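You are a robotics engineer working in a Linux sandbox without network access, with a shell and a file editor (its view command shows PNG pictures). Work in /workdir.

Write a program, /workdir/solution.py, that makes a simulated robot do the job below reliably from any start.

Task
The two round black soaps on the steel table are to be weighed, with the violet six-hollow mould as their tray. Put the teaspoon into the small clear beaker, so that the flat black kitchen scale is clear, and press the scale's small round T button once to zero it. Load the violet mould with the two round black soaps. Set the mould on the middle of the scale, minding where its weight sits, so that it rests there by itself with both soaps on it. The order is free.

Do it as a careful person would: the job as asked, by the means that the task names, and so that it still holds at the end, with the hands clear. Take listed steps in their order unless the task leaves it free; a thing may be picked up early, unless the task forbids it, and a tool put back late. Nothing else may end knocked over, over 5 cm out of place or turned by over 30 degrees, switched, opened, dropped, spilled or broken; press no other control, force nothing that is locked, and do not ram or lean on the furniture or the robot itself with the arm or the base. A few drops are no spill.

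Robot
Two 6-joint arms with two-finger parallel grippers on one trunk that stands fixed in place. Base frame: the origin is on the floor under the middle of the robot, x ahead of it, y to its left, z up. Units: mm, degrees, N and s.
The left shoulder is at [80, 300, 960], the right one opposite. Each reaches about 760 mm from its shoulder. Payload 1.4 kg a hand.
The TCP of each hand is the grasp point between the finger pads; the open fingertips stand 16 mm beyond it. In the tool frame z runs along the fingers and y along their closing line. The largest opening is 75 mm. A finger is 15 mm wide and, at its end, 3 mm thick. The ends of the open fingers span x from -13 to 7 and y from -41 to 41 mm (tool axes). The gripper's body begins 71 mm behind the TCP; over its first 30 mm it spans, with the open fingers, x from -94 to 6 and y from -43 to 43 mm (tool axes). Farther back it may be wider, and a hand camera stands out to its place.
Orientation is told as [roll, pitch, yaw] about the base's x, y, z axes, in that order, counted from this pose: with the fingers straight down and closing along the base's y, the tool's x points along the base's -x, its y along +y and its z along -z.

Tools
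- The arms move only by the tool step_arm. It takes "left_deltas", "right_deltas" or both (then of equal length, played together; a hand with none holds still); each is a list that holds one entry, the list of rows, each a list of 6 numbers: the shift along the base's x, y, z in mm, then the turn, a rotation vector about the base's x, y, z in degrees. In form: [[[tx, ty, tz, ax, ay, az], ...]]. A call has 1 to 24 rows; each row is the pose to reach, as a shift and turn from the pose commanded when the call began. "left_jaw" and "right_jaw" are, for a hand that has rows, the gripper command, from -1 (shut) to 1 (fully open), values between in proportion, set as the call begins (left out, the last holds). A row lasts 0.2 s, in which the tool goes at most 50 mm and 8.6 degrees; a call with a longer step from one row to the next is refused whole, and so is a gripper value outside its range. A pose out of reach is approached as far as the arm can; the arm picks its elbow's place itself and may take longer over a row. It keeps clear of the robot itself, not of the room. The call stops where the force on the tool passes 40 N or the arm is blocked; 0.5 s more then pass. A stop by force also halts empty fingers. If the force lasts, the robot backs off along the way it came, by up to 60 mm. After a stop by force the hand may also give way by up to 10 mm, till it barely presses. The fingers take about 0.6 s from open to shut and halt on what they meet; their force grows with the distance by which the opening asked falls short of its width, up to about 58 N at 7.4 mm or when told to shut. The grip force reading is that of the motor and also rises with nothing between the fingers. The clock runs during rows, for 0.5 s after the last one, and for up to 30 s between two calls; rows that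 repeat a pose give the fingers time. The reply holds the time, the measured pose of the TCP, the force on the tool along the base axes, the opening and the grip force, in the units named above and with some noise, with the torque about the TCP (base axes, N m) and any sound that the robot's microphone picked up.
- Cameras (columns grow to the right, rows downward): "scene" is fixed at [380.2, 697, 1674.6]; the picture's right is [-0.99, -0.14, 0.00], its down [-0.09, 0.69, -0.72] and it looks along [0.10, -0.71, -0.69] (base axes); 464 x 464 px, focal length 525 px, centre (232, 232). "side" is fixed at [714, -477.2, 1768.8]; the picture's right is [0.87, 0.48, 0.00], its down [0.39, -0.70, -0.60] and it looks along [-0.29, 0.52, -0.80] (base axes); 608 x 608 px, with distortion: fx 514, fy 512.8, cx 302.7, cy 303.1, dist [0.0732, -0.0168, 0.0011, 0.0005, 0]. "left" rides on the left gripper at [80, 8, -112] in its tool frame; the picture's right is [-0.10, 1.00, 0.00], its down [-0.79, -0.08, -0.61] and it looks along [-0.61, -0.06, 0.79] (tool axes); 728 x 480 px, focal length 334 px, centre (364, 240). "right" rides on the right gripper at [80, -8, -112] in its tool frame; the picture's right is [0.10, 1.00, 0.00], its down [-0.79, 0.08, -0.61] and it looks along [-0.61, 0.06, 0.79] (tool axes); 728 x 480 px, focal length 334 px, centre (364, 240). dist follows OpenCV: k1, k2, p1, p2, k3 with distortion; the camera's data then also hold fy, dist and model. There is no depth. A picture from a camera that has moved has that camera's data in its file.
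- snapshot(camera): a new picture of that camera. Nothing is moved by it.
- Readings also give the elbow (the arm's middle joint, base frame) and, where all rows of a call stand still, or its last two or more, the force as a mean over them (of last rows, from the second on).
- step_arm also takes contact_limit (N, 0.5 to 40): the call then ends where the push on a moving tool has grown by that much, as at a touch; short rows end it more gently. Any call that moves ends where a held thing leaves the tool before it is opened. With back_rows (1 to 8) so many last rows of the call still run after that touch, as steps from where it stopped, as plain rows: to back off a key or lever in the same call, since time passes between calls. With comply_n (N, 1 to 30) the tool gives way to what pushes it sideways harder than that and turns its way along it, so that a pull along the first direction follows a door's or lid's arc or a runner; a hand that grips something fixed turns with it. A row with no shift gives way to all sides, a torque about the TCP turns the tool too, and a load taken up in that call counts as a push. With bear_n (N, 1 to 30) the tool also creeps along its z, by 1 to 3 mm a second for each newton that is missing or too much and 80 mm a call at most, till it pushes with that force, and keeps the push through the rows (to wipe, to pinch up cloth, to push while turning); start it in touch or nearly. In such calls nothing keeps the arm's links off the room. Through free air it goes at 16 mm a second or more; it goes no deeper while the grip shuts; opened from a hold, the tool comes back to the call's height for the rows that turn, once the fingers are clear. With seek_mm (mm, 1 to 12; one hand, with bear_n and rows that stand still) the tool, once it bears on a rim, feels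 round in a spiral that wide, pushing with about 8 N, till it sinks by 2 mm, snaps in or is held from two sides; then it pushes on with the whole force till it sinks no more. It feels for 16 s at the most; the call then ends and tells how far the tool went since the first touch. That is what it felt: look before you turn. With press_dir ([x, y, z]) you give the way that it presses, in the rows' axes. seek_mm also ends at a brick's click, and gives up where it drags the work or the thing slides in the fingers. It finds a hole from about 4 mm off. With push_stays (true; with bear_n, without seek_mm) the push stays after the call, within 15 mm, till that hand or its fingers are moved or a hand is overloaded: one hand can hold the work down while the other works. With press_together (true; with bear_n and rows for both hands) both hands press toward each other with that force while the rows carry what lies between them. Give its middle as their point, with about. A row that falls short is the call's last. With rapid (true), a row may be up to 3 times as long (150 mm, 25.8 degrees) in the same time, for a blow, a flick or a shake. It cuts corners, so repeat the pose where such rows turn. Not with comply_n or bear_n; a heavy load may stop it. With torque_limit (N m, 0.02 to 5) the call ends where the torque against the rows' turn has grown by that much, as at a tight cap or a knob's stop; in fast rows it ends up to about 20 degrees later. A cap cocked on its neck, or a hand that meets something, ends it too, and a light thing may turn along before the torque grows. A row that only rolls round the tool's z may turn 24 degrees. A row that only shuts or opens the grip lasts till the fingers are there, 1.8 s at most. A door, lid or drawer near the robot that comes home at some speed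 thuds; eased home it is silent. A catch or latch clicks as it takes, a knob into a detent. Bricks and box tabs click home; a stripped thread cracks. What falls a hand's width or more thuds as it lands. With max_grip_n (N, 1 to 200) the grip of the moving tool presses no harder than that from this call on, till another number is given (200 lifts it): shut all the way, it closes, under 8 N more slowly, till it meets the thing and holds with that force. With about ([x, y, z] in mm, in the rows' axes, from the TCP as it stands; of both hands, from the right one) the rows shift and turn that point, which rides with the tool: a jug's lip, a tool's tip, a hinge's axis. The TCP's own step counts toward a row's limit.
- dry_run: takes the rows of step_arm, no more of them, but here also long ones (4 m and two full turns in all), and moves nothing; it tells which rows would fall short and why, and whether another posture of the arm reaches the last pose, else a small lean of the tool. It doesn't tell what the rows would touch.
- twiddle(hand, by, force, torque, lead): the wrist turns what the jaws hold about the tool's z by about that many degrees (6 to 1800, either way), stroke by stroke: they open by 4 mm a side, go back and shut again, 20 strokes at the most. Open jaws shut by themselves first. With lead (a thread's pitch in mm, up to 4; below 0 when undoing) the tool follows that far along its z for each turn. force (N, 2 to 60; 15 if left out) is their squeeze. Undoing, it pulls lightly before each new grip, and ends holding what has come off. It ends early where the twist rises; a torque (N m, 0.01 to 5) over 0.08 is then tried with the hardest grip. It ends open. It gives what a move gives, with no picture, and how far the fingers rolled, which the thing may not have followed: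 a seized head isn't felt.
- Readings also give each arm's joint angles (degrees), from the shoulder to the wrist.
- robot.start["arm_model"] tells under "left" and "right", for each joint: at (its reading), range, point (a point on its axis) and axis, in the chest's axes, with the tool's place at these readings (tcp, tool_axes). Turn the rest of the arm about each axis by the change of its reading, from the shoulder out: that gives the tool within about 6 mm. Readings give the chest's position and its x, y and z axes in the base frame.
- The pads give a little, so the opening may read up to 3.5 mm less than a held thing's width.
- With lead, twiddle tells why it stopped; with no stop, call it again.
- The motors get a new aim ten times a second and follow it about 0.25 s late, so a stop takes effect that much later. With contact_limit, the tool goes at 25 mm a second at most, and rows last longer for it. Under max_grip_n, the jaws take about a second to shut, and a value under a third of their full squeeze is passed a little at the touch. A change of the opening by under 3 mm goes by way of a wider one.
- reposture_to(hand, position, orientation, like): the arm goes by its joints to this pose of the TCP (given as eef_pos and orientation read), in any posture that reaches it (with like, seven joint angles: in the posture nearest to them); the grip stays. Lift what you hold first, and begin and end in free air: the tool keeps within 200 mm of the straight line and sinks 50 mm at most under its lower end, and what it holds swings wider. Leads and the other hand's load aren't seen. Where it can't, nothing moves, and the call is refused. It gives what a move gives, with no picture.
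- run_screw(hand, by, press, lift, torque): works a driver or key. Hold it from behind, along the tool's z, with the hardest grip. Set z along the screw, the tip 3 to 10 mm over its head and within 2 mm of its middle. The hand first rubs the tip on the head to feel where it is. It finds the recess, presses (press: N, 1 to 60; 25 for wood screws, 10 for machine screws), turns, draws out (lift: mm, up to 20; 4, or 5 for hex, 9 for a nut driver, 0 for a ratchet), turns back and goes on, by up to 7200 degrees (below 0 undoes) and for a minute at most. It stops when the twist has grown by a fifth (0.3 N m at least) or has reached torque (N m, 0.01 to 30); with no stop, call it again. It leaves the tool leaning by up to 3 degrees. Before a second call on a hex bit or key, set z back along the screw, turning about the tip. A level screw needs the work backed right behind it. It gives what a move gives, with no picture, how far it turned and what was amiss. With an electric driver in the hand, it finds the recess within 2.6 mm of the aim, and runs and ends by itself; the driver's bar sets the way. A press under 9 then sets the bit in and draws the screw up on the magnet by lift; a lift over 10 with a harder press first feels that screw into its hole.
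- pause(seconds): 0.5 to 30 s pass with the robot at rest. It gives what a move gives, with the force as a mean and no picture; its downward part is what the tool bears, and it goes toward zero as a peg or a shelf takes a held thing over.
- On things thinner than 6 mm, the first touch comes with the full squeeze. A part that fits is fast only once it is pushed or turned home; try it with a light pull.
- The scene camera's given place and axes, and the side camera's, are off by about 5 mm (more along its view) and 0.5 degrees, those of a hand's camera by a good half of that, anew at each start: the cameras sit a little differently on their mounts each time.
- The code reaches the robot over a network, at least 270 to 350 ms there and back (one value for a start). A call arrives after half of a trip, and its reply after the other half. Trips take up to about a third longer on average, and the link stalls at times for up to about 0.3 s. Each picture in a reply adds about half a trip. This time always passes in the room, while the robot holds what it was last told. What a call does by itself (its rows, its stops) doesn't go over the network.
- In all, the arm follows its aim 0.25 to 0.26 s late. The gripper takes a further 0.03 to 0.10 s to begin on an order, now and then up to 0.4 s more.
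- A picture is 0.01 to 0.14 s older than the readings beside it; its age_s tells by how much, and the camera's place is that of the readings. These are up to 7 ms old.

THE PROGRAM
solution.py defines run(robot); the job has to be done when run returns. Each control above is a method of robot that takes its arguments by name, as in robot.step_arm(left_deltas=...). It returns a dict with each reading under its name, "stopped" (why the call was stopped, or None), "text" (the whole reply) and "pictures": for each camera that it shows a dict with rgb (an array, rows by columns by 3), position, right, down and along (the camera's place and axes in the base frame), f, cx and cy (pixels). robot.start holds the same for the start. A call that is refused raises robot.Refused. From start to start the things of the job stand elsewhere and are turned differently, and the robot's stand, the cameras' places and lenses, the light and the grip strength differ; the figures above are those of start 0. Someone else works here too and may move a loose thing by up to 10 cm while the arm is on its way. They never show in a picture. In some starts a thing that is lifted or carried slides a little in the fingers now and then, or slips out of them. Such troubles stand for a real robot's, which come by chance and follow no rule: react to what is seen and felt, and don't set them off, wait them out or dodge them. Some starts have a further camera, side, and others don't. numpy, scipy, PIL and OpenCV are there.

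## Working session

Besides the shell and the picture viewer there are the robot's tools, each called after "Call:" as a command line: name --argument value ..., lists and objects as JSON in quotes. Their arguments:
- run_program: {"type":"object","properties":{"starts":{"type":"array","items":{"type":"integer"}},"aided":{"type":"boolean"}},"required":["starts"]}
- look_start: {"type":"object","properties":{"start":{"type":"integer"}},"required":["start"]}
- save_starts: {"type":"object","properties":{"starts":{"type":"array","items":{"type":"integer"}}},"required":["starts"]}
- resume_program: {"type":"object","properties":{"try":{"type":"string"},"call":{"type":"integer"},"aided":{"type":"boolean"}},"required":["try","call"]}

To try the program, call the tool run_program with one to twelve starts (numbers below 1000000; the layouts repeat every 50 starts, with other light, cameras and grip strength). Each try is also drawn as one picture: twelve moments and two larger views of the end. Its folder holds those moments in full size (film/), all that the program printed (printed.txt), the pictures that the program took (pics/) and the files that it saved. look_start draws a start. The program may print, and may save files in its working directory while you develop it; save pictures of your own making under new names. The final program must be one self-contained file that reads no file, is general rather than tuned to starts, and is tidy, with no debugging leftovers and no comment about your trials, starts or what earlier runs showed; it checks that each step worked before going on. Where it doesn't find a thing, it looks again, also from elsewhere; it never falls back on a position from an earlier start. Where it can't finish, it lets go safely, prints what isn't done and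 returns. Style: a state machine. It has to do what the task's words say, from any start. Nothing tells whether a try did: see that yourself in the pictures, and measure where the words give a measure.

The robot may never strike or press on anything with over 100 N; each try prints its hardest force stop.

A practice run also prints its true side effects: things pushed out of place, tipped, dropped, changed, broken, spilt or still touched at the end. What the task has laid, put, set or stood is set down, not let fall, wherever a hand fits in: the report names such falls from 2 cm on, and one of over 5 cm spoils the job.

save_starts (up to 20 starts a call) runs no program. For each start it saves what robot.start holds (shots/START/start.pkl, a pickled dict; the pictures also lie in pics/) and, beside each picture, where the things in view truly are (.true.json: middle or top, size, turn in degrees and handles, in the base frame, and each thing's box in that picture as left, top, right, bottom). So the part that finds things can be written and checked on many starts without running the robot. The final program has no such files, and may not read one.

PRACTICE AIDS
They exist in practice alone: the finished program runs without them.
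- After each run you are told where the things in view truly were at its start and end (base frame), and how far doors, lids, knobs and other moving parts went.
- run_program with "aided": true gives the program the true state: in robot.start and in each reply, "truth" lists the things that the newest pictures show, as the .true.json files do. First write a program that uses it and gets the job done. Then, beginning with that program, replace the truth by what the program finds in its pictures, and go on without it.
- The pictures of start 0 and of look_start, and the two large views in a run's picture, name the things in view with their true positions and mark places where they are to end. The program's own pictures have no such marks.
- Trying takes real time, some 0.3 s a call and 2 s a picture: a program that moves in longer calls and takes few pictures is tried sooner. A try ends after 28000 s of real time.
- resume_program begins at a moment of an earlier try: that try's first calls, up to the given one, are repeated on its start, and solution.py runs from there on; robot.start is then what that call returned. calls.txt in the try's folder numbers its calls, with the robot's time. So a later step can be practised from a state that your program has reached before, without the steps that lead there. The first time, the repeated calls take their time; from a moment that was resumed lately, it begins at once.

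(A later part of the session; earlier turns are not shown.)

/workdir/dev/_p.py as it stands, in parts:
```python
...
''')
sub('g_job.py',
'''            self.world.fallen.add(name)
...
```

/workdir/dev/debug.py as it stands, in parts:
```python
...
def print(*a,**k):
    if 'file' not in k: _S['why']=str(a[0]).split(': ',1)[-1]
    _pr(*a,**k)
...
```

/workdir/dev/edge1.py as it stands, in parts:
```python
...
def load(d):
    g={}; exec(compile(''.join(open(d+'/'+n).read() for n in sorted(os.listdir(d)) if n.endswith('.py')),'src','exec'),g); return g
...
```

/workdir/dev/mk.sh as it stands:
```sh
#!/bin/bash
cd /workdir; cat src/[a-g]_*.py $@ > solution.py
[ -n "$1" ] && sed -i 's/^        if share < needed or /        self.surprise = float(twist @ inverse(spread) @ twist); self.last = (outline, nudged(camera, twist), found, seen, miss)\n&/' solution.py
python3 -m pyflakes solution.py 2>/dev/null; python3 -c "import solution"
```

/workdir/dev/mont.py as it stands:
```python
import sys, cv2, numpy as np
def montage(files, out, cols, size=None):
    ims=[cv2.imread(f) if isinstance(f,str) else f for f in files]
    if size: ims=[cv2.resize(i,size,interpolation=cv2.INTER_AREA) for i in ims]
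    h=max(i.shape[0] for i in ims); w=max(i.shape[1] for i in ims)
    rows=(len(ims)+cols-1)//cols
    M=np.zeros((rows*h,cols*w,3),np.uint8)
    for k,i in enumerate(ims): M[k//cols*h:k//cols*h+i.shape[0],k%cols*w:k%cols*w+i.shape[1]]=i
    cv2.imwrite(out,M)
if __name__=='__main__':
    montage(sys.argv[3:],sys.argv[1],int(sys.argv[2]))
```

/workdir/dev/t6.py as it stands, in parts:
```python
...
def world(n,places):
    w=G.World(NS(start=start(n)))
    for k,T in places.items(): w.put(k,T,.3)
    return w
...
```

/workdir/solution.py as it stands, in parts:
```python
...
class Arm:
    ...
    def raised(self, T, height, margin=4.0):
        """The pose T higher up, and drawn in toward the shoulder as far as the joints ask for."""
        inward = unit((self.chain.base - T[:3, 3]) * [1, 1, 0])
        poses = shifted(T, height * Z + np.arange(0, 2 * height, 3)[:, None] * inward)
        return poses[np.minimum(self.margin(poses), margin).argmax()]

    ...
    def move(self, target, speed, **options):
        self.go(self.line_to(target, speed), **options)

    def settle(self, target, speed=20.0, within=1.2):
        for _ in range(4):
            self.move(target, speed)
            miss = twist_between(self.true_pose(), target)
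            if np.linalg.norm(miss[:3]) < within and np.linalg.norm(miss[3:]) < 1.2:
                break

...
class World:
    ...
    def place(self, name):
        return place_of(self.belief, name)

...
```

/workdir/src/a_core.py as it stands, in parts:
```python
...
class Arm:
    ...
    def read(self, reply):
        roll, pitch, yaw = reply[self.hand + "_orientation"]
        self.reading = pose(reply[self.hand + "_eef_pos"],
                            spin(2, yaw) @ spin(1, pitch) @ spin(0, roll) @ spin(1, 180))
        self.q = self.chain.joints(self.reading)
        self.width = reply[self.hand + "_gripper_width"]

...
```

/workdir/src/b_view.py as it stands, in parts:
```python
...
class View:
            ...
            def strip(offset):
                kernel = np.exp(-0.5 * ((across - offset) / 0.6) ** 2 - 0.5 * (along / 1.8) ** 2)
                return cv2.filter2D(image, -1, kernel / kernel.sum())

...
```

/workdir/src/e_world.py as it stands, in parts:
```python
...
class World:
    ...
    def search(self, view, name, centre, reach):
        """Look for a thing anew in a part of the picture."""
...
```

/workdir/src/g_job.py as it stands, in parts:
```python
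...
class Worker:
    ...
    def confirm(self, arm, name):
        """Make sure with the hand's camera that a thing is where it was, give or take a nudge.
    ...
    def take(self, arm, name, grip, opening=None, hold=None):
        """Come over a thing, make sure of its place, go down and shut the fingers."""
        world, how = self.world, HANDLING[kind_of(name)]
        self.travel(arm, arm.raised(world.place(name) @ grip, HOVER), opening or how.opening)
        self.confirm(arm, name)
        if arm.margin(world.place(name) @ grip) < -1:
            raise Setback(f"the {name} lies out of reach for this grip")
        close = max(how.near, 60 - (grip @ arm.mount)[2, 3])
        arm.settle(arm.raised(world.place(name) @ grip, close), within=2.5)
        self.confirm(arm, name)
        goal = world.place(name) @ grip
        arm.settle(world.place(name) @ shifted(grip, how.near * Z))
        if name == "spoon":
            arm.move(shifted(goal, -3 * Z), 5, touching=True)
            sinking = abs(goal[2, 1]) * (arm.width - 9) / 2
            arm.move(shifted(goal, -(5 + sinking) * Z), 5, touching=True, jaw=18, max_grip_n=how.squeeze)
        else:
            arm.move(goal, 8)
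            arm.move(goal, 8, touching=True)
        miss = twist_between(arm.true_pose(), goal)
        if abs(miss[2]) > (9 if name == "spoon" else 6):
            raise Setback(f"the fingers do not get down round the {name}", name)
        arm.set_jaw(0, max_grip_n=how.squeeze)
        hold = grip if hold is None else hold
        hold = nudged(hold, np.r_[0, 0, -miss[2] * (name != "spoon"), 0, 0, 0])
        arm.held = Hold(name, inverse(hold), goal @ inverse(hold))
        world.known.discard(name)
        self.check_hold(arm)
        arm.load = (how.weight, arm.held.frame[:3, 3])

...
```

```bash
cd /workdir; grep -l "passed its limit" runs/0[34]*/printed.txt; ls -d runs/0[34]*/ | wc -l; python3 - <<'E'
import glob,re,numpy as np
out=[]
for f in sorted(glob.glob('/workdir/runs/0[34]*/log.txt')):
    L=open(f).read().split('\n')
    for i,l in enumerate(L):
        if '-- take' in l and 'spoon' in l:
            mv=[x for x in L[i+1:i+30] if re.search(r' [lr] \d+r ',x)]
            pics=[j for j in range(i+1,min(i+30,len(L))) if ' pic ' in L[j]]
            if not pics: continue
            nxt=[x for x in L[pics[0]:pics[0]+14] if re.search(r' [lr] \d+r ',x)]
            prv=[x for x in L[i:pics[0]] if re.search(r' [lr] \d+r ',x)]
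            if nxt and prv:
                m=lambda x: [float(v) for v in re.search(r'miss \[([^\]]*)\]',x).group(1).split()]
                out.append((m(nxt[0])[2],f.split('/')[3],prv[-1].strip()[:110],nxt[0].strip()[:110]))
z=np.array([o[0] for o in out]); print(len(z),np.percentile(z,[0,2,10,50,90,98,100]))
for o in sorted(out)[:6]: print(o)
E
sed -n '1,/take left spoon/p' runs/049_start137/log.txt | grep " l [0-9]*r" | tail -4
```

```text
runs/049_start137/printed.txt
166
260 [-14.5    -8.7    -6.51   -2.3     2.4     4.182   7.5  ]
(-14.5, '034_start123', '52.0 c24    l 6r [670. 144. 986.] tilt 48 miss [ 1.8 -3.2 -0.8] 0.3 w 37.7 F 9 mg 5', '54.2 c26    l 2r [671. 147. 949.] tilt 47 miss [  0.4  -0.1 -14.5] 1.3 w 37.7 F 10 mg 6  [-0.  -1.4 -0.   0.1 ')
(-12.4, '045_start27', '115.1 c55    l 6r [641.  97. 974.] tilt 46 miss [-0.6 -3.8 -7.9] 1.1 w 32.0 F 9 mg 4', '117.6 c57    l 1r [641. 100. 948.] tilt 47 miss [ -0.4  -0.5 -12.4] 1.0 w 27.3 F 10 mg 8  [ 0.1 -0.8 -0.7  0.5')
(-11.9, '033_start23', '126.2 c74    l 6r [674. 144. 986.] tilt 49 miss [ 4.5 -1.1 -0.9] 0.7 w 38.7 F 13 mg 5', '128.5 c76    l 2r [672. 146. 951.] tilt 47 miss [ -0.6   0.3 -11.9] 1.4 w 37.8 F 4 mg 6  [-0.  -1.2  0.3 -0.4 ')
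(-11.6, '049_start101', '51.9 c27    l 6r [628. 103. 989.] tilt 48 miss [ 3.4 -1.   7.4] 1.1 w 31.3 F 3 mg 5', '54.2 c29    l 2r [625. 103. 947.] tilt 47 miss [  0.2  -2.1 -11.6] 1.0 w 31.3 F 14 mg 6  [ 0.2 -1.4  0.4  0.  ')
(-8.8, '044_start181', '353.6 c172    l 10r [600. 417. 969.] tilt 33 miss [-1.9  0.8  2.8] 0.2 w 42.0 F 8 mg 4', '355.9 c174    l 3r [601. 416. 917.] tilt 32 miss [-0.8 -0.3 -8.8] 0.7 w 42.0 F 9 mg 7')
(-8.7, '036_start149', '66.7 c39    l 10r [613.  84. 990.] tilt 49 miss [1.4 0.5 2.8] 0.7 w 38.1 F 11 mg 6', '68.8 c41    l 2r [611.  84. 953.] tilt 48 miss [-0.2 -0.5 -8.7] 1.0 w 38.1 F 9 mg 8')
  16.1 c11    l 4r [ 501.  129. 1052.] tilt 26 miss [2.8 1.  3.4] 0.7 w 74.9 F 5 mg 6 
  19.8 c13    l 5r [ 529.  280. 1069.] tilt 34 miss [ 1.5  2.9 -2.1] 0.5 w 74.9 F 4 mg 7 
  23.0 c15    l 7r [ 284.  340. 1065.] tilt 12 miss [-4.3  1.1 -1.4] 0.2 w 74.9 F 4 mg 4 
  40.4 c25    l 10r [ 489.  128. 1048.] tilt 25 miss [-3.1 -0.4  1.6] 0.4 w 74.9 F 5 mg 4 
```

```bash
cd /workdir/dev; ./p <<'E'
sub('g_job.py',
'''        arm.settle(arm.raised(world.place(name) @ grip, close), within=2.5)
        self.confirm(arm, name)
        goal =''','''        if close < 25:
            arm.move(arm.raised(world.place(name) @ grip, 25), 15)
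        arm.settle(arm.raised(world.place(name) @ grip, close), within=2.5)
        self.confirm(arm, name)
        goal =''')
E
./mk.sh; cd ..; cp solution.py dev/final_050.py; wc -l solution.py; awk 'length>120' solution.py | wc -l; grep -c "harness\|pickle\|open(" solution.py
```

```text
built
1895 solution.py
0
0
```

Call:
run_program --starts '[262,263,264,265,267,268,269,270,271,272,273,274]'

```text
start 262: the program ran to its end; ended at 411 s after 242 calls; force stops 0; side effects: none; picture: runs/050_start262/film.png
truly, at the start (base frame, mm): teaspoon middle [517.0, 135.0, 925.0], turned -96.0 degrees; lab beaker middle [553.0, 381.0, 947.0], turned 151.0 degrees; kitchen scale tare button middle [484.0, 45.0, 919.0], slid to -0.0 (shut 0.0, open 2.0); round charcoal soap middle [480.0, -330.0, 912.0], turned -90.0 degrees; left violet soap mould middle [520.0, -130.0, 915.0], turned 0.0 degrees; round charcoal soap middle [600.0, -330.0, 912.0], turned -90.0 degrees; kitchen scale pan top [588.0, 100.0, 918.0], turned -90.0 degrees; kitchen scale middle [570.0, 100.0, 909.0], turned -90.0 degrees
truly, at the end (base frame, mm): teaspoon middle [561.0, 375.0, 962.0], turned 61.0 degrees; lab beaker middle [568.0, 384.0, 947.0], turned 159.0 degrees; kitchen scale tare button middle [484.0, 45.0, 919.0], slid to -0.0 (shut 0.0, open 2.0); round charcoal soap middle [605.0, 63.0, 960.0], turned -42.0 degrees; left violet soap mould middle [586.0, 98.0, 933.0], turned 10.0 degrees; round charcoal soap middle [592.0, 134.0, 960.0], turned -51.0 degrees; kitchen scale pan top [588.0, 100.0, 918.0], turned -90.0 degrees; kitchen scale middle [570.0, 100.0, 909.0], turned -90.0 degrees
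truly, parts that move: kitchen scale tare button slides from 0 (shut) to 2 (open) mm: -0 at the start, -0 to 2 on the way, -0 at the end
load_soap: the right arm was stopped: stopped in row 8 (right hand): the held thing left the tool; the commanded pose is now the measured one
set_mould: the mould is not held well (0.0 mm)
Done.

start 263: the program ran to its end; ended at 455 s after 238 calls; force stops 0; side effects: none; picture: runs/050_start263/film.png
truly, at the start (base frame, mm): teaspoon middle [531.0, 167.0, 925.0], turned -133.0 degrees; lab beaker middle [510.0, 389.0, 947.0], turned 78.0 degrees; kitchen scale tare button middle [484.0, 95.0, 919.0], slid to -0.0 (shut 0.0, open 2.0); round charcoal soap middle [480.0, -280.0, 912.0], turned -90.0 degrees; left violet soap mould middle [520.0, -80.0, 915.0], turned 0.0 degrees; round charcoal soap middle [600.0, -280.0, 912.0], turned -90.0 degrees; kitchen scale pan top [588.0, 150.0, 918.0], turned -90.0 degrees; kitchen scale middle [570.0, 150.0, 909.0], turned -90.0 degrees
truly, at the end (base frame, mm): teaspoon middle [522.0, 408.0, 969.0], turned -121.0 degrees; lab beaker middle [510.0, 389.0, 947.0], turned 78.0 degrees; kitchen scale tare button middle [484.0, 95.0, 919.0], slid to -0.0 (shut 0.0, open 2.0); round charcoal soap middle [600.0, 113.0, 960.0], turned -63.0 degrees; left violet soap mould middle [587.0, 149.0, 933.0], turned 10.0 degrees; round charcoal soap middle [589.0, 190.0, 960.0], turned -54.0 degrees; kitchen scale pan top [588.0, 150.0, 918.0], turned -90.0 degrees; kitchen scale middle [570.0, 150.0, 909.0], turned -90.0 degrees
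truly, parts that move: kitchen scale tare button slides from 0 (shut) to 2 (open) mm: -0 at the start, -0 to 2 on the way, -0 at the end; induction plate heat dial turns from 210 (shut) to 0 (open) degrees: 210 at the start, 210 to 210 on the way, 210 at the end
insert_spoon: the left arm was stopped: stopped in row 5 (left hand): the held thing left the tool; the commanded pose is now the measured one
insert_spoon: the left arm was stopped: stopped in row 11 (left hand): the held thing left the tool; the commanded pose is now the measured one
clear_scale: the spoon is not where it was
Done.

start 264: the program ran to its end; ended at 251 s after 139 calls; force stops 0; side effects: none; picture: runs/050_start264/film.png
truly, at the start (base frame, mm): teaspoon middle [524.0, 178.0, 925.0], turned -55.0 degrees; lab beaker middle [652.0, 312.0, 947.0], turned -73.0 degrees; kitchen scale tare button middle [484.0, 95.0, 919.0], slid to -0.0 (shut 0.0, open 2.0); round charcoal soap middle [480.0, -280.0, 912.0], turned -90.0 degrees; left violet soap mould middle [520.0, -80.0, 915.0], turned 0.0 degrees; round charcoal soap middle [600.0, -280.0, 912.0], turned -90.0 degrees; kitchen scale pan top [588.0, 150.0, 918.0], turned -90.0 degrees; kitchen scale middle [570.0, 150.0, 909.0], turned -90.0 degrees
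truly, at the end (base frame, mm): teaspoon middle [644.0, 312.0, 964.0], turned -21.0 degrees; lab beaker middle [650.0, 309.0, 947.0], turned -72.0 degrees; kitchen scale tare button middle [484.0, 95.0, 919.0], slid to -0.0 (shut 0.0, open 2.0); round charcoal soap middle [614.0, 121.0, 960.0], turned -37.0 degrees; left violet soap mould middle [586.0, 149.0, 933.0], turned 30.0 degrees; round charcoal soap middle [574.0, 190.0, 960.0], turned -33.0 degrees; kitchen scale middle [570.0, 150.0, 909.0], turned -90.0 degrees
truly, parts that move: kitchen scale tare button slides from 0 (shut) to 2 (open) mm: -0 at the start, -0 to 2 on the way, -0 at the end; blender's run key slides from 0 (shut) to 2 (open) mm: -0 at the start, -0 to -0 on the way, -0 at the end; induction plate heat dial turns from 210 (shut) to 0 (open) degrees: 210 at the start, 210 to 210 on the way, 210 at the end
Done.

start 265: the program ran to its end; ended at 355 s after 206 calls; force stops 0; side effects: none; picture: runs/050_start265/film.png
truly, at the start (base frame, mm): teaspoon middle [508.0, 83.0, 925.0], turned -56.0 degrees; lab beaker middle [595.0, 296.0, 947.0], turned -57.0 degrees; kitchen scale tare button middle [484.0, 45.0, 919.0], slid to -0.0 (shut 0.0, open 2.0); round charcoal soap middle [480.0, -330.0, 912.0], turned -90.0 degrees; left violet soap mould middle [520.0, -130.0, 915.0], turned 0.0 degrees; round charcoal soap middle [600.0, -330.0, 912.0], turned -90.0 degrees; kitchen scale pan top [588.0, 100.0, 918.0], turned -90.0 degrees; kitchen scale middle [570.0, 100.0, 909.0], turned -90.0 degrees
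truly, at the end (base frame, mm): teaspoon middle [597.0, 287.0, 964.0], turned 87.0 degrees; lab beaker middle [595.0, 296.0, 947.0], turned -57.0 degrees; kitchen scale tare button middle [484.0, 45.0, 919.0], slid to -0.0 (shut 0.0, open 2.0); round charcoal soap middle [604.0, 64.0, 960.0], turned -49.0 degrees; left violet soap mould middle [587.0, 99.0, 933.0], turned 9.0 degrees; round charcoal soap middle [593.0, 141.0, 960.0], turned -53.0 degrees; kitchen scale pan top [588.0, 100.0, 918.0], turned -90.0 degrees; kitchen scale middle [570.0, 100.0, 909.0], turned -90.0 degrees
truly, parts that move: kitchen scale tare button slides from 0 (shut) to 2 (open) mm: -0 at the start, -0 to 2 on the way, -0 at the end
insert_spoon: the left arm was stopped: stopped in row 13 (left hand): the held thing left the tool; the commanded pose is now the measured one
load_soap: the right arm was stopped: stopped in row 8 (right hand): the held thing left the tool; the commanded pose is now the measured one
Done.

start 267: the program ran to its end; ended at 383 s after 204 calls; force stops 0; side effects: none; picture: runs/050_start267/film.png
truly, at the start (base frame, mm): teaspoon middle [559.0, 127.0, 925.0], turned -87.0 degrees; lab beaker middle [525.0, 290.0, 947.0], turned -82.0 degrees; kitchen scale tare button middle [484.0, 45.0, 919.0], slid to -0.0 (shut 0.0, open 2.0); round charcoal soap middle [480.0, -330.0, 912.0], turned -90.0 degrees; left violet soap mould middle [520.0, -130.0, 915.0], turned 0.0 degrees; round charcoal soap middle [600.0, -330.0, 912.0], turned -90.0 degrees; kitchen scale pan top [588.0, 100.0, 918.0], turned -90.0 degrees; kitchen scale middle [570.0, 100.0, 909.0], turned -90.0 degrees
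truly, at the end (base frame, mm): teaspoon middle [528.0, 279.0, 964.0], turned 136.0 degrees; lab beaker middle [525.0, 290.0, 947.0], turned -82.0 degrees; kitchen scale tare button middle [484.0, 45.0, 919.0], slid to -0.0 (shut 0.0, open 2.0); round charcoal soap middle [609.0, 61.0, 960.0], turned -45.0 degrees; left violet soap mould middle [594.0, 97.0, 933.0], turned 11.0 degrees; round charcoal soap middle [594.0, 136.0, 960.0], turned -51.0 degrees; kitchen scale pan top [588.0, 100.0, 918.0], turned -90.0 degrees; kitchen scale middle [570.0, 100.0, 909.0], turned -90.0 degrees
truly, parts that move: kitchen scale tare button slides from 0 (shut) to 2 (open) mm: -0 at the start, -0 to 2 on the way, -0 at the end; blender's run key slides from 0 (shut) to 2 (open) mm: -0 at the start, -0 to -0 on the way, -0 at the end
clear_scale: the spoon is not where it was
clear_scale: the spoon has rolled in the fingers
insert_spoon: the left arm was stopped: stopped in row 10 (left hand): the held thing left the tool; the commanded pose is now the measured one
Done.

start 268: the program ran to its end; ended at 294 s after 165 calls; force stops 0; side effects: none; picture: runs/050_start268/film.png
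truly, at the start (base frame, mm): teaspoon middle [509.0, 38.0, 925.0], turned 84.0 degrees; lab beaker middle [602.0, 222.0, 947.0], turned -34.0 degrees; kitchen scale tare button middle [484.0, -5.0, 919.0], slid to -0.0 (shut 0.0, open 2.0); round charcoal soap middle [480.0, -380.0, 912.0], turned -90.0 degrees; left violet soap mould middle [520.0, -180.0, 915.0], turned 0.0 degrees; round charcoal soap middle [600.0, -380.0, 912.0], turned -90.0 degrees; kitchen scale pan top [588.0, 50.0, 918.0], turned -90.0 degrees; kitchen scale middle [570.0, 50.0, 909.0], turned -90.0 degrees
truly, at the end (base frame, mm): teaspoon middle [621.0, 233.0, 971.0], turned -132.0 degrees; lab beaker middle [602.0, 222.0, 947.0], turned -34.0 degrees; kitchen scale tare button middle [484.0, -5.0, 919.0], slid to -0.0 (shut 0.0, open 2.0); round charcoal soap middle [599.0, 12.0, 960.0], turned -55.0 degrees; left violet soap mould middle [585.0, 50.0, 933.0], turned 0.0 degrees; round charcoal soap middle [598.0, 91.0, 960.0], turned -63.0 degrees; kitchen scale pan top [588.0, 50.0, 918.0], turned -90.0 degrees; kitchen scale middle [570.0, 50.0, 909.0], turned -90.0 degrees
truly, parts that move: kitchen scale tare button slides from 0 (shut) to 2 (open) mm: -0 at the start, -0 to 2 on the way, -0 at the end; induction plate heat dial turns from 210 (shut) to 0 (open) degrees: 210 at the start, 210 to 210 on the way, 210 at the end
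Done.

start 269: the program ran to its end; ended at 276 s after 158 calls; force stops 0; side effects: none; picture: runs/050_start269/film.png
truly, at the start (base frame, mm): teaspoon middle [609.0, 124.0, 925.0], turned -158.0 degrees; lab beaker middle [497.0, 397.0, 947.0], turned -146.0 degrees; kitchen scale tare button middle [484.0, 45.0, 919.0], slid to -0.0 (shut 0.0, open 2.0); round charcoal soap middle [480.0, -330.0, 912.0], turned -90.0 degrees; left violet soap mould middle [520.0, -130.0, 915.0], turned 0.0 degrees; round charcoal soap middle [600.0, -330.0, 912.0], turned -90.0 degrees; kitchen scale pan top [588.0, 100.0, 918.0], turned -90.0 degrees; kitchen scale middle [570.0, 100.0, 909.0], turned -90.0 degrees
truly, at the end (base frame, mm): teaspoon middle [510.0, 384.0, 969.0], turned 141.0 degrees; lab beaker middle [498.0, 397.0, 947.0], turned -146.0 degrees; kitchen scale tare button middle [484.0, 45.0, 919.0], slid to -0.0 (shut 0.0, open 2.0); round charcoal soap middle [602.0, 62.0, 960.0], turned -56.0 degrees; left violet soap mould middle [584.0, 99.0, 933.0], turned 10.0 degrees; round charcoal soap middle [591.0, 142.0, 960.0], turned -54.0 degrees; kitchen scale pan top [588.0, 100.0, 918.0], turned -90.0 degrees; kitchen scale middle [570.0, 100.0, 909.0], turned -90.0 degrees
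truly, parts that move: kitchen scale tare button slides from 0 (shut) to 2 (open) mm: -0 at the start, -0 to 2 on the way, -0 at the end
Done.

start 270: the program ran to its end; ended at 258 s after 143 calls; force stops 0; side effects: none; picture: runs/050_start270/film.png
truly, at the start (base frame, mm): teaspoon middle [573.0, 127.0, 925.0], turned -15.0 degrees; lab beaker middle [578.0, 315.0, 947.0], turned -8.0 degrees; kitchen scale tare button middle [484.0, 45.0, 919.0], slid to -0.0 (shut 0.0, open 2.0); round charcoal soap middle [480.0, -330.0, 912.0], turned -90.0 degrees; left violet soap mould middle [520.0, -130.0, 915.0], turned 0.0 degrees; round charcoal soap middle [600.0, -330.0, 912.0], turned -90.0 degrees; kitchen scale pan top [588.0, 100.0, 918.0], turned -90.0 degrees; kitchen scale middle [570.0, 100.0, 909.0], turned -90.0 degrees
truly, at the end (base frame, mm): teaspoon middle [587.0, 335.0, 970.0], turned -99.0 degrees; lab beaker middle [578.0, 315.0, 947.0], turned -8.0 degrees; kitchen scale tare button middle [484.0, 45.0, 919.0], slid to -0.0 (shut 0.0, open 2.0); round charcoal soap middle [602.0, 60.0, 960.0], turned -51.0 degrees; left violet soap mould middle [585.0, 96.0, 933.0], turned 9.0 degrees; round charcoal soap middle [588.0, 137.0, 960.0], turned -54.0 degrees; kitchen scale pan top [588.0, 100.0, 918.0], turned -90.0 degrees; kitchen scale middle [570.0, 100.0, 909.0], turned -90.0 degrees
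truly, parts that move: kitchen scale tare button slides from 0 (shut) to 2 (open) mm: -0 at the start, -0 to 2 on the way, -0 at the end
clear_scale: the spoon is not where it was
Done.

start 271: the program ran to its end; ended at 270 s after 160 calls; force stops 0; side effects: none; picture: runs/050_start271/film.png
truly, at the start (base frame, mm): teaspoon middle [592.0, 71.0, 925.0], turned 4.0 degrees; lab beaker middle [556.0, 196.0, 947.0], turned -71.0 degrees; kitchen scale tare button middle [484.0, -5.0, 919.0], slid to -0.0 (shut 0.0, open 2.0); round charcoal soap middle [480.0, -380.0, 912.0], turned -90.0 degrees; left violet soap mould middle [520.0, -180.0, 915.0], turned 0.0 degrees; round charcoal soap middle [600.0, -380.0, 912.0], turned -90.0 degrees; kitchen scale pan top [588.0, 50.0, 918.0], turned -90.0 degrees; kitchen scale middle [570.0, 50.0, 909.0], turned -90.0 degrees
truly, at the end (base frame, mm): teaspoon middle [557.0, 203.0, 969.0], turned 64.0 degrees; lab beaker middle [555.0, 223.0, 947.0], turned -63.0 degrees; kitchen scale tare button middle [484.0, -5.0, 919.0], slid to -0.0 (shut 0.0, open 2.0); round charcoal soap middle [604.0, 13.0, 960.0], turned -46.0 degrees; left violet soap mould middle [586.0, 49.0, 933.0], turned 9.0 degrees; round charcoal soap middle [591.0, 92.0, 960.0], turned -55.0 degrees; kitchen scale pan top [588.0, 50.0, 918.0], turned -90.0 degrees; kitchen scale middle [570.0, 50.0, 909.0], turned -90.0 degrees
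truly, parts that move: kitchen scale tare button slides from 0 (shut) to 2 (open) mm: -0 at the start, -0 to 2 on the way, -0 at the end; blender's run key slides from 0 (shut) to 2 (open) mm: -0 at the start, -0 to -0 on the way, -0 at the end
Done.

start 272: the program ran to its end; ended at 243 s after 141 calls; force stops 0; side effects: none; picture: runs/050_start272/film.png
truly, at the start (base frame, mm): teaspoon middle [514.0, 190.0, 925.0], turned -22.0 degrees; lab beaker middle [536.0, 343.0, 947.0], turned 94.0 degrees; kitchen scale tare button middle [484.0, 95.0, 919.0], slid to -0.0 (shut 0.0, open 2.0); round charcoal soap middle [480.0, -280.0, 912.0], turned -90.0 degrees; left violet soap mould middle [520.0, -80.0, 915.0], turned 0.0 degrees; round charcoal soap middle [600.0, -280.0, 912.0], turned -90.0 degrees; kitchen scale pan top [588.0, 150.0, 918.0], turned -90.0 degrees; kitchen scale middle [570.0, 150.0, 909.0], turned -90.0 degrees
truly, at the end (base frame, mm): teaspoon middle [533.0, 337.0, 964.0], turned 57.0 degrees; lab beaker middle [536.0, 343.0, 947.0], turned 94.0 degrees; kitchen scale tare button middle [484.0, 95.0, 919.0], slid to -0.0 (shut 0.0, open 2.0); round charcoal soap middle [601.0, 111.0, 960.0], turned -58.0 degrees; left violet soap mould middle [586.0, 148.0, 933.0], turned 10.0 degrees; round charcoal soap middle [587.0, 188.0, 960.0], turned -54.0 degrees; kitchen scale pan top [588.0, 150.0, 918.0], turned -90.0 degrees; kitchen scale middle [570.0, 150.0, 909.0], turned -90.0 degrees
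truly, parts that move: kitchen scale tare button slides from 0 (shut) to 2 (open) mm: -0 at the start, -0 to 2 on the way, -0 at the end; blender's run key slides from 0 (shut) to 2 (open) mm: -0 at the start, -0 to -0 on the way, -0 at the end
Done.

start 273: the program ran to its end; ended at 380 s after 222 calls; force stops 0; side effects: none; picture: runs/050_start273/film.png
truly, at the start (base frame, mm): teaspoon middle [673.0, 145.0, 925.0], turned -138.0 degrees; lab beaker middle [688.0, 333.0, 947.0], turned 43.0 degrees; kitchen scale tare button middle [534.0, 95.0, 919.0], slid to -0.0 (shut 0.0, open 2.0); round charcoal soap middle [530.0, -280.0, 912.0], turned -90.0 degrees; left violet soap mould middle [570.0, -80.0, 915.0], turned 0.0 degrees; round charcoal soap middle [650.0, -280.0, 912.0], turned -90.0 degrees; kitchen scale pan top [638.0, 150.0, 918.0], turned -90.0 degrees; kitchen scale middle [620.0, 150.0, 909.0], turned -90.0 degrees
truly, at the end (base frame, mm): teaspoon middle [704.0, 319.0, 970.0], turned 131.0 degrees; lab beaker middle [688.0, 333.0, 947.0], turned 43.0 degrees; round charcoal soap middle [649.0, 99.0, 960.0], turned -72.0 degrees; left violet soap mould middle [636.0, 148.0, 933.0], turned 5.0 degrees; round charcoal soap middle [642.0, 184.0, 960.0], turned -75.0 degrees; kitchen scale pan top [638.0, 150.0, 918.0], turned -90.0 degrees; kitchen scale middle [620.0, 150.0, 909.0], turned -90.0 degrees
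truly, parts that move: kitchen scale tare button slides from 0 (shut) to 2 (open) mm: -0 at the start, -0 to 2 on the way, -0 at the end; blender's run key slides from 0 (shut) to 2 (open) mm: -0 at the start, -0 to -0 on the way, -0 at the end; induction plate heat dial turns from 210 (shut) to 0 (open) degrees: 210 at the start, 210 to 210 on the way, 210 at the end
load_soap: the right arm was stopped: stopped in row 2 (right hand): the held thing left the tool; the commanded pose is now the measured one
set_mould: the left arm was stopped: stopped in row 8 (left hand): the held thing left the tool; the commanded pose is now the measured one
Done.

start 274: the program ran to its end; ended at 241 s after 142 calls; force stops 0; side effects: none; picture: runs/050_start274/film.png
truly, at the start (base frame, mm): teaspoon middle [522.0, 119.0, 925.0], turned -48.0 degrees; lab beaker middle [604.0, 351.0, 947.0], turned -91.0 degrees; kitchen scale tare button middle [484.0, 45.0, 919.0], slid to -0.0 (shut 0.0, open 2.0); round charcoal soap middle [480.0, -330.0, 912.0], turned -90.0 degrees; left violet soap mould middle [520.0, -130.0, 915.0], turned 0.0 degrees; round charcoal soap middle [600.0, -330.0, 912.0], turned -90.0 degrees; kitchen scale pan top [588.0, 100.0, 918.0], turned -90.0 degrees; kitchen scale middle [570.0, 100.0, 909.0], turned -90.0 degrees
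truly, at the end (base frame, mm): teaspoon middle [607.0, 359.0, 964.0], turned -75.0 degrees; lab beaker middle [604.0, 351.0, 947.0], turned -91.0 degrees; kitchen scale tare button middle [484.0, 45.0, 919.0], slid to -0.0 (shut 0.0, open 2.0); round charcoal soap middle [603.0, 62.0, 960.0], turned -51.0 degrees; left violet soap mould middle [585.0, 97.0, 933.0], turned 10.0 degrees; round charcoal soap middle [588.0, 138.0, 960.0], turned -53.0 degrees; kitchen scale pan top [588.0, 100.0, 918.0], turned -90.0 degrees; kitchen scale middle [570.0, 100.0, 909.0], turned -90.0 degrees
truly, parts that move: kitchen scale tare button slides from 0 (shut) to 2 (open) mm: -0 at the start, -0 to 2 on the way, -0 at the end; blender's run key slides from 0 (shut) to 2 (open) mm: -0 at the start, -0 to -0 on the way, -0 at the end; induction plate heat dial turns from 210 (shut) to 0 (open) degrees: 210 at the start, 210 to 210 on the way, 210 at the end
Done.
```

```bash
cd /workdir; cmp solution.py dev/final_050.py && cmp solution.py runs/050_start274/solution.py && echo "same file as was run"; python3 -m pyflakes solution.py; grep -n "#" solution.py | grep -v -- "-----"; grep -ciE "truth|debug|pickle|open\(" solution.py; cd dev; python3 fin.py 050
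```

```text
same file as was run
649:#         half length, half width, corner radius, height
759:# Each outline is in the thing's frame and depends on where the eye is in that frame.
769:#                         along, half width, height
1143:# A grip is the hand's pose in the frame of the thing that it takes.
0
python3.13: No module named pyflakes
```

View /workdir/dev/m.png

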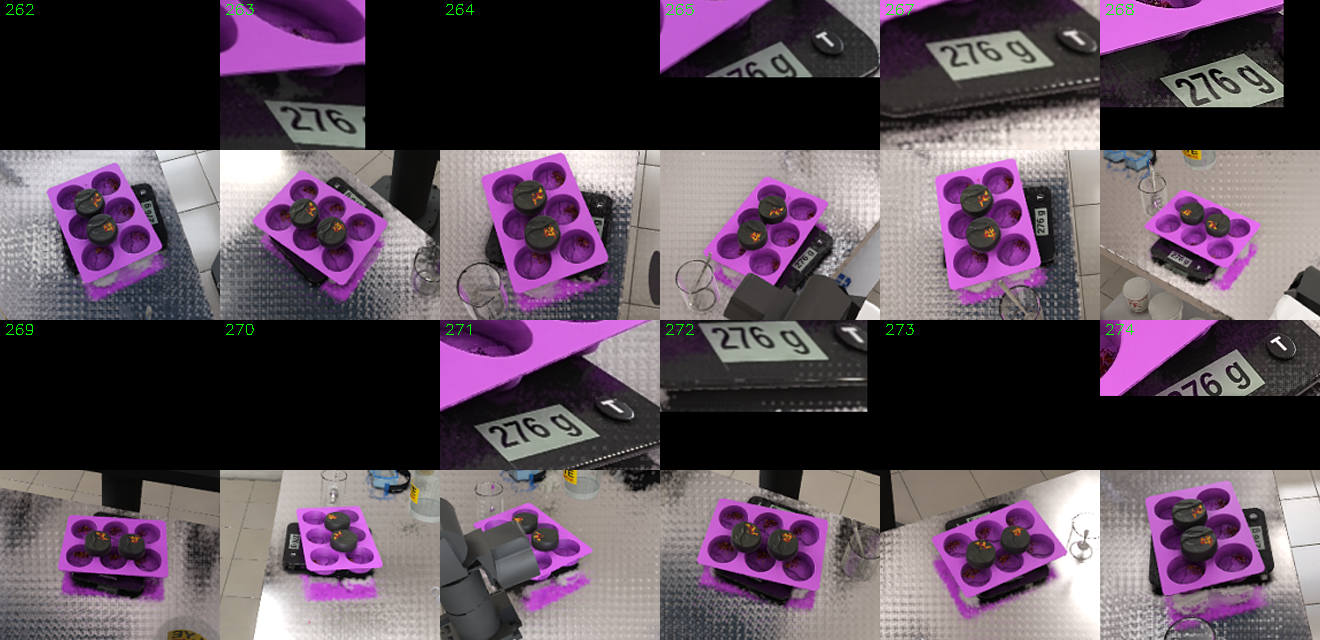

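```bash
cd /workdir/dev; cat > /tmp/d.py <<'E'
import glob,json,cv2,numpy as np
S={262:(570,100),264:(570,150),269:(570,100),270:(570,100),273:(620,150)}
rows=[]
for n,(x,y) in S.items():
    fs=sorted(glob.glob(f'/workdir/runs/050_start{n}/pics/*.png'))
    fs=[f for f in fs if 'left' in f[-9:] or 'right' in f[-10:]][-5:]
    row=[]
    for f in fs:
        im=cv2.imread(f); j=json.load(open(f[:-3]+'json'))
        d=np.array([x-86,y,918.])-j['position']; z=d@j['along']
        u,v=j['cx']+j['f']*(d@j['right'])/z, j['cy']+j['f']*(d@j['down'])/z
        k=1.7; M=np.array([[k,0,130-u*k],[0,k,85-v*k]])
        c=cv2.rotate(cv2.warpAffine(im,M,(260,170),flags=cv2.INTER_CUBIC),cv2.ROTATE_180)
        cv2.putText(c,f"{n} {f.split('/')[-1][:-4]}",(2,12),0,.45,(0,255,0)); row.append(c)
    rows.append(np.hstack(row))
cv2.imwrite('/workdir/dev/m.png',np.vstack(rows))
E
python3 /tmp/d.py
```

```text
(no output)
```

View /workdir/dev/m.png

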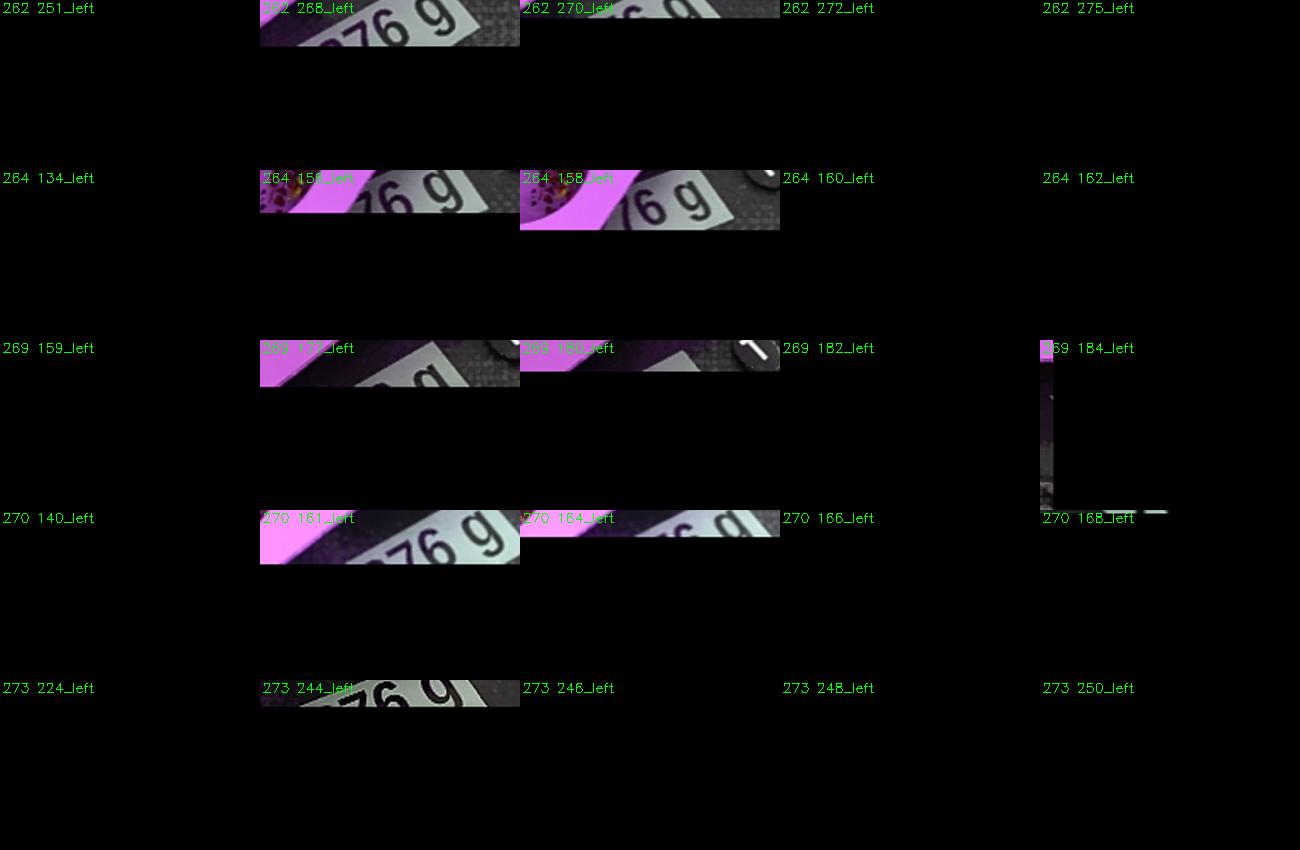

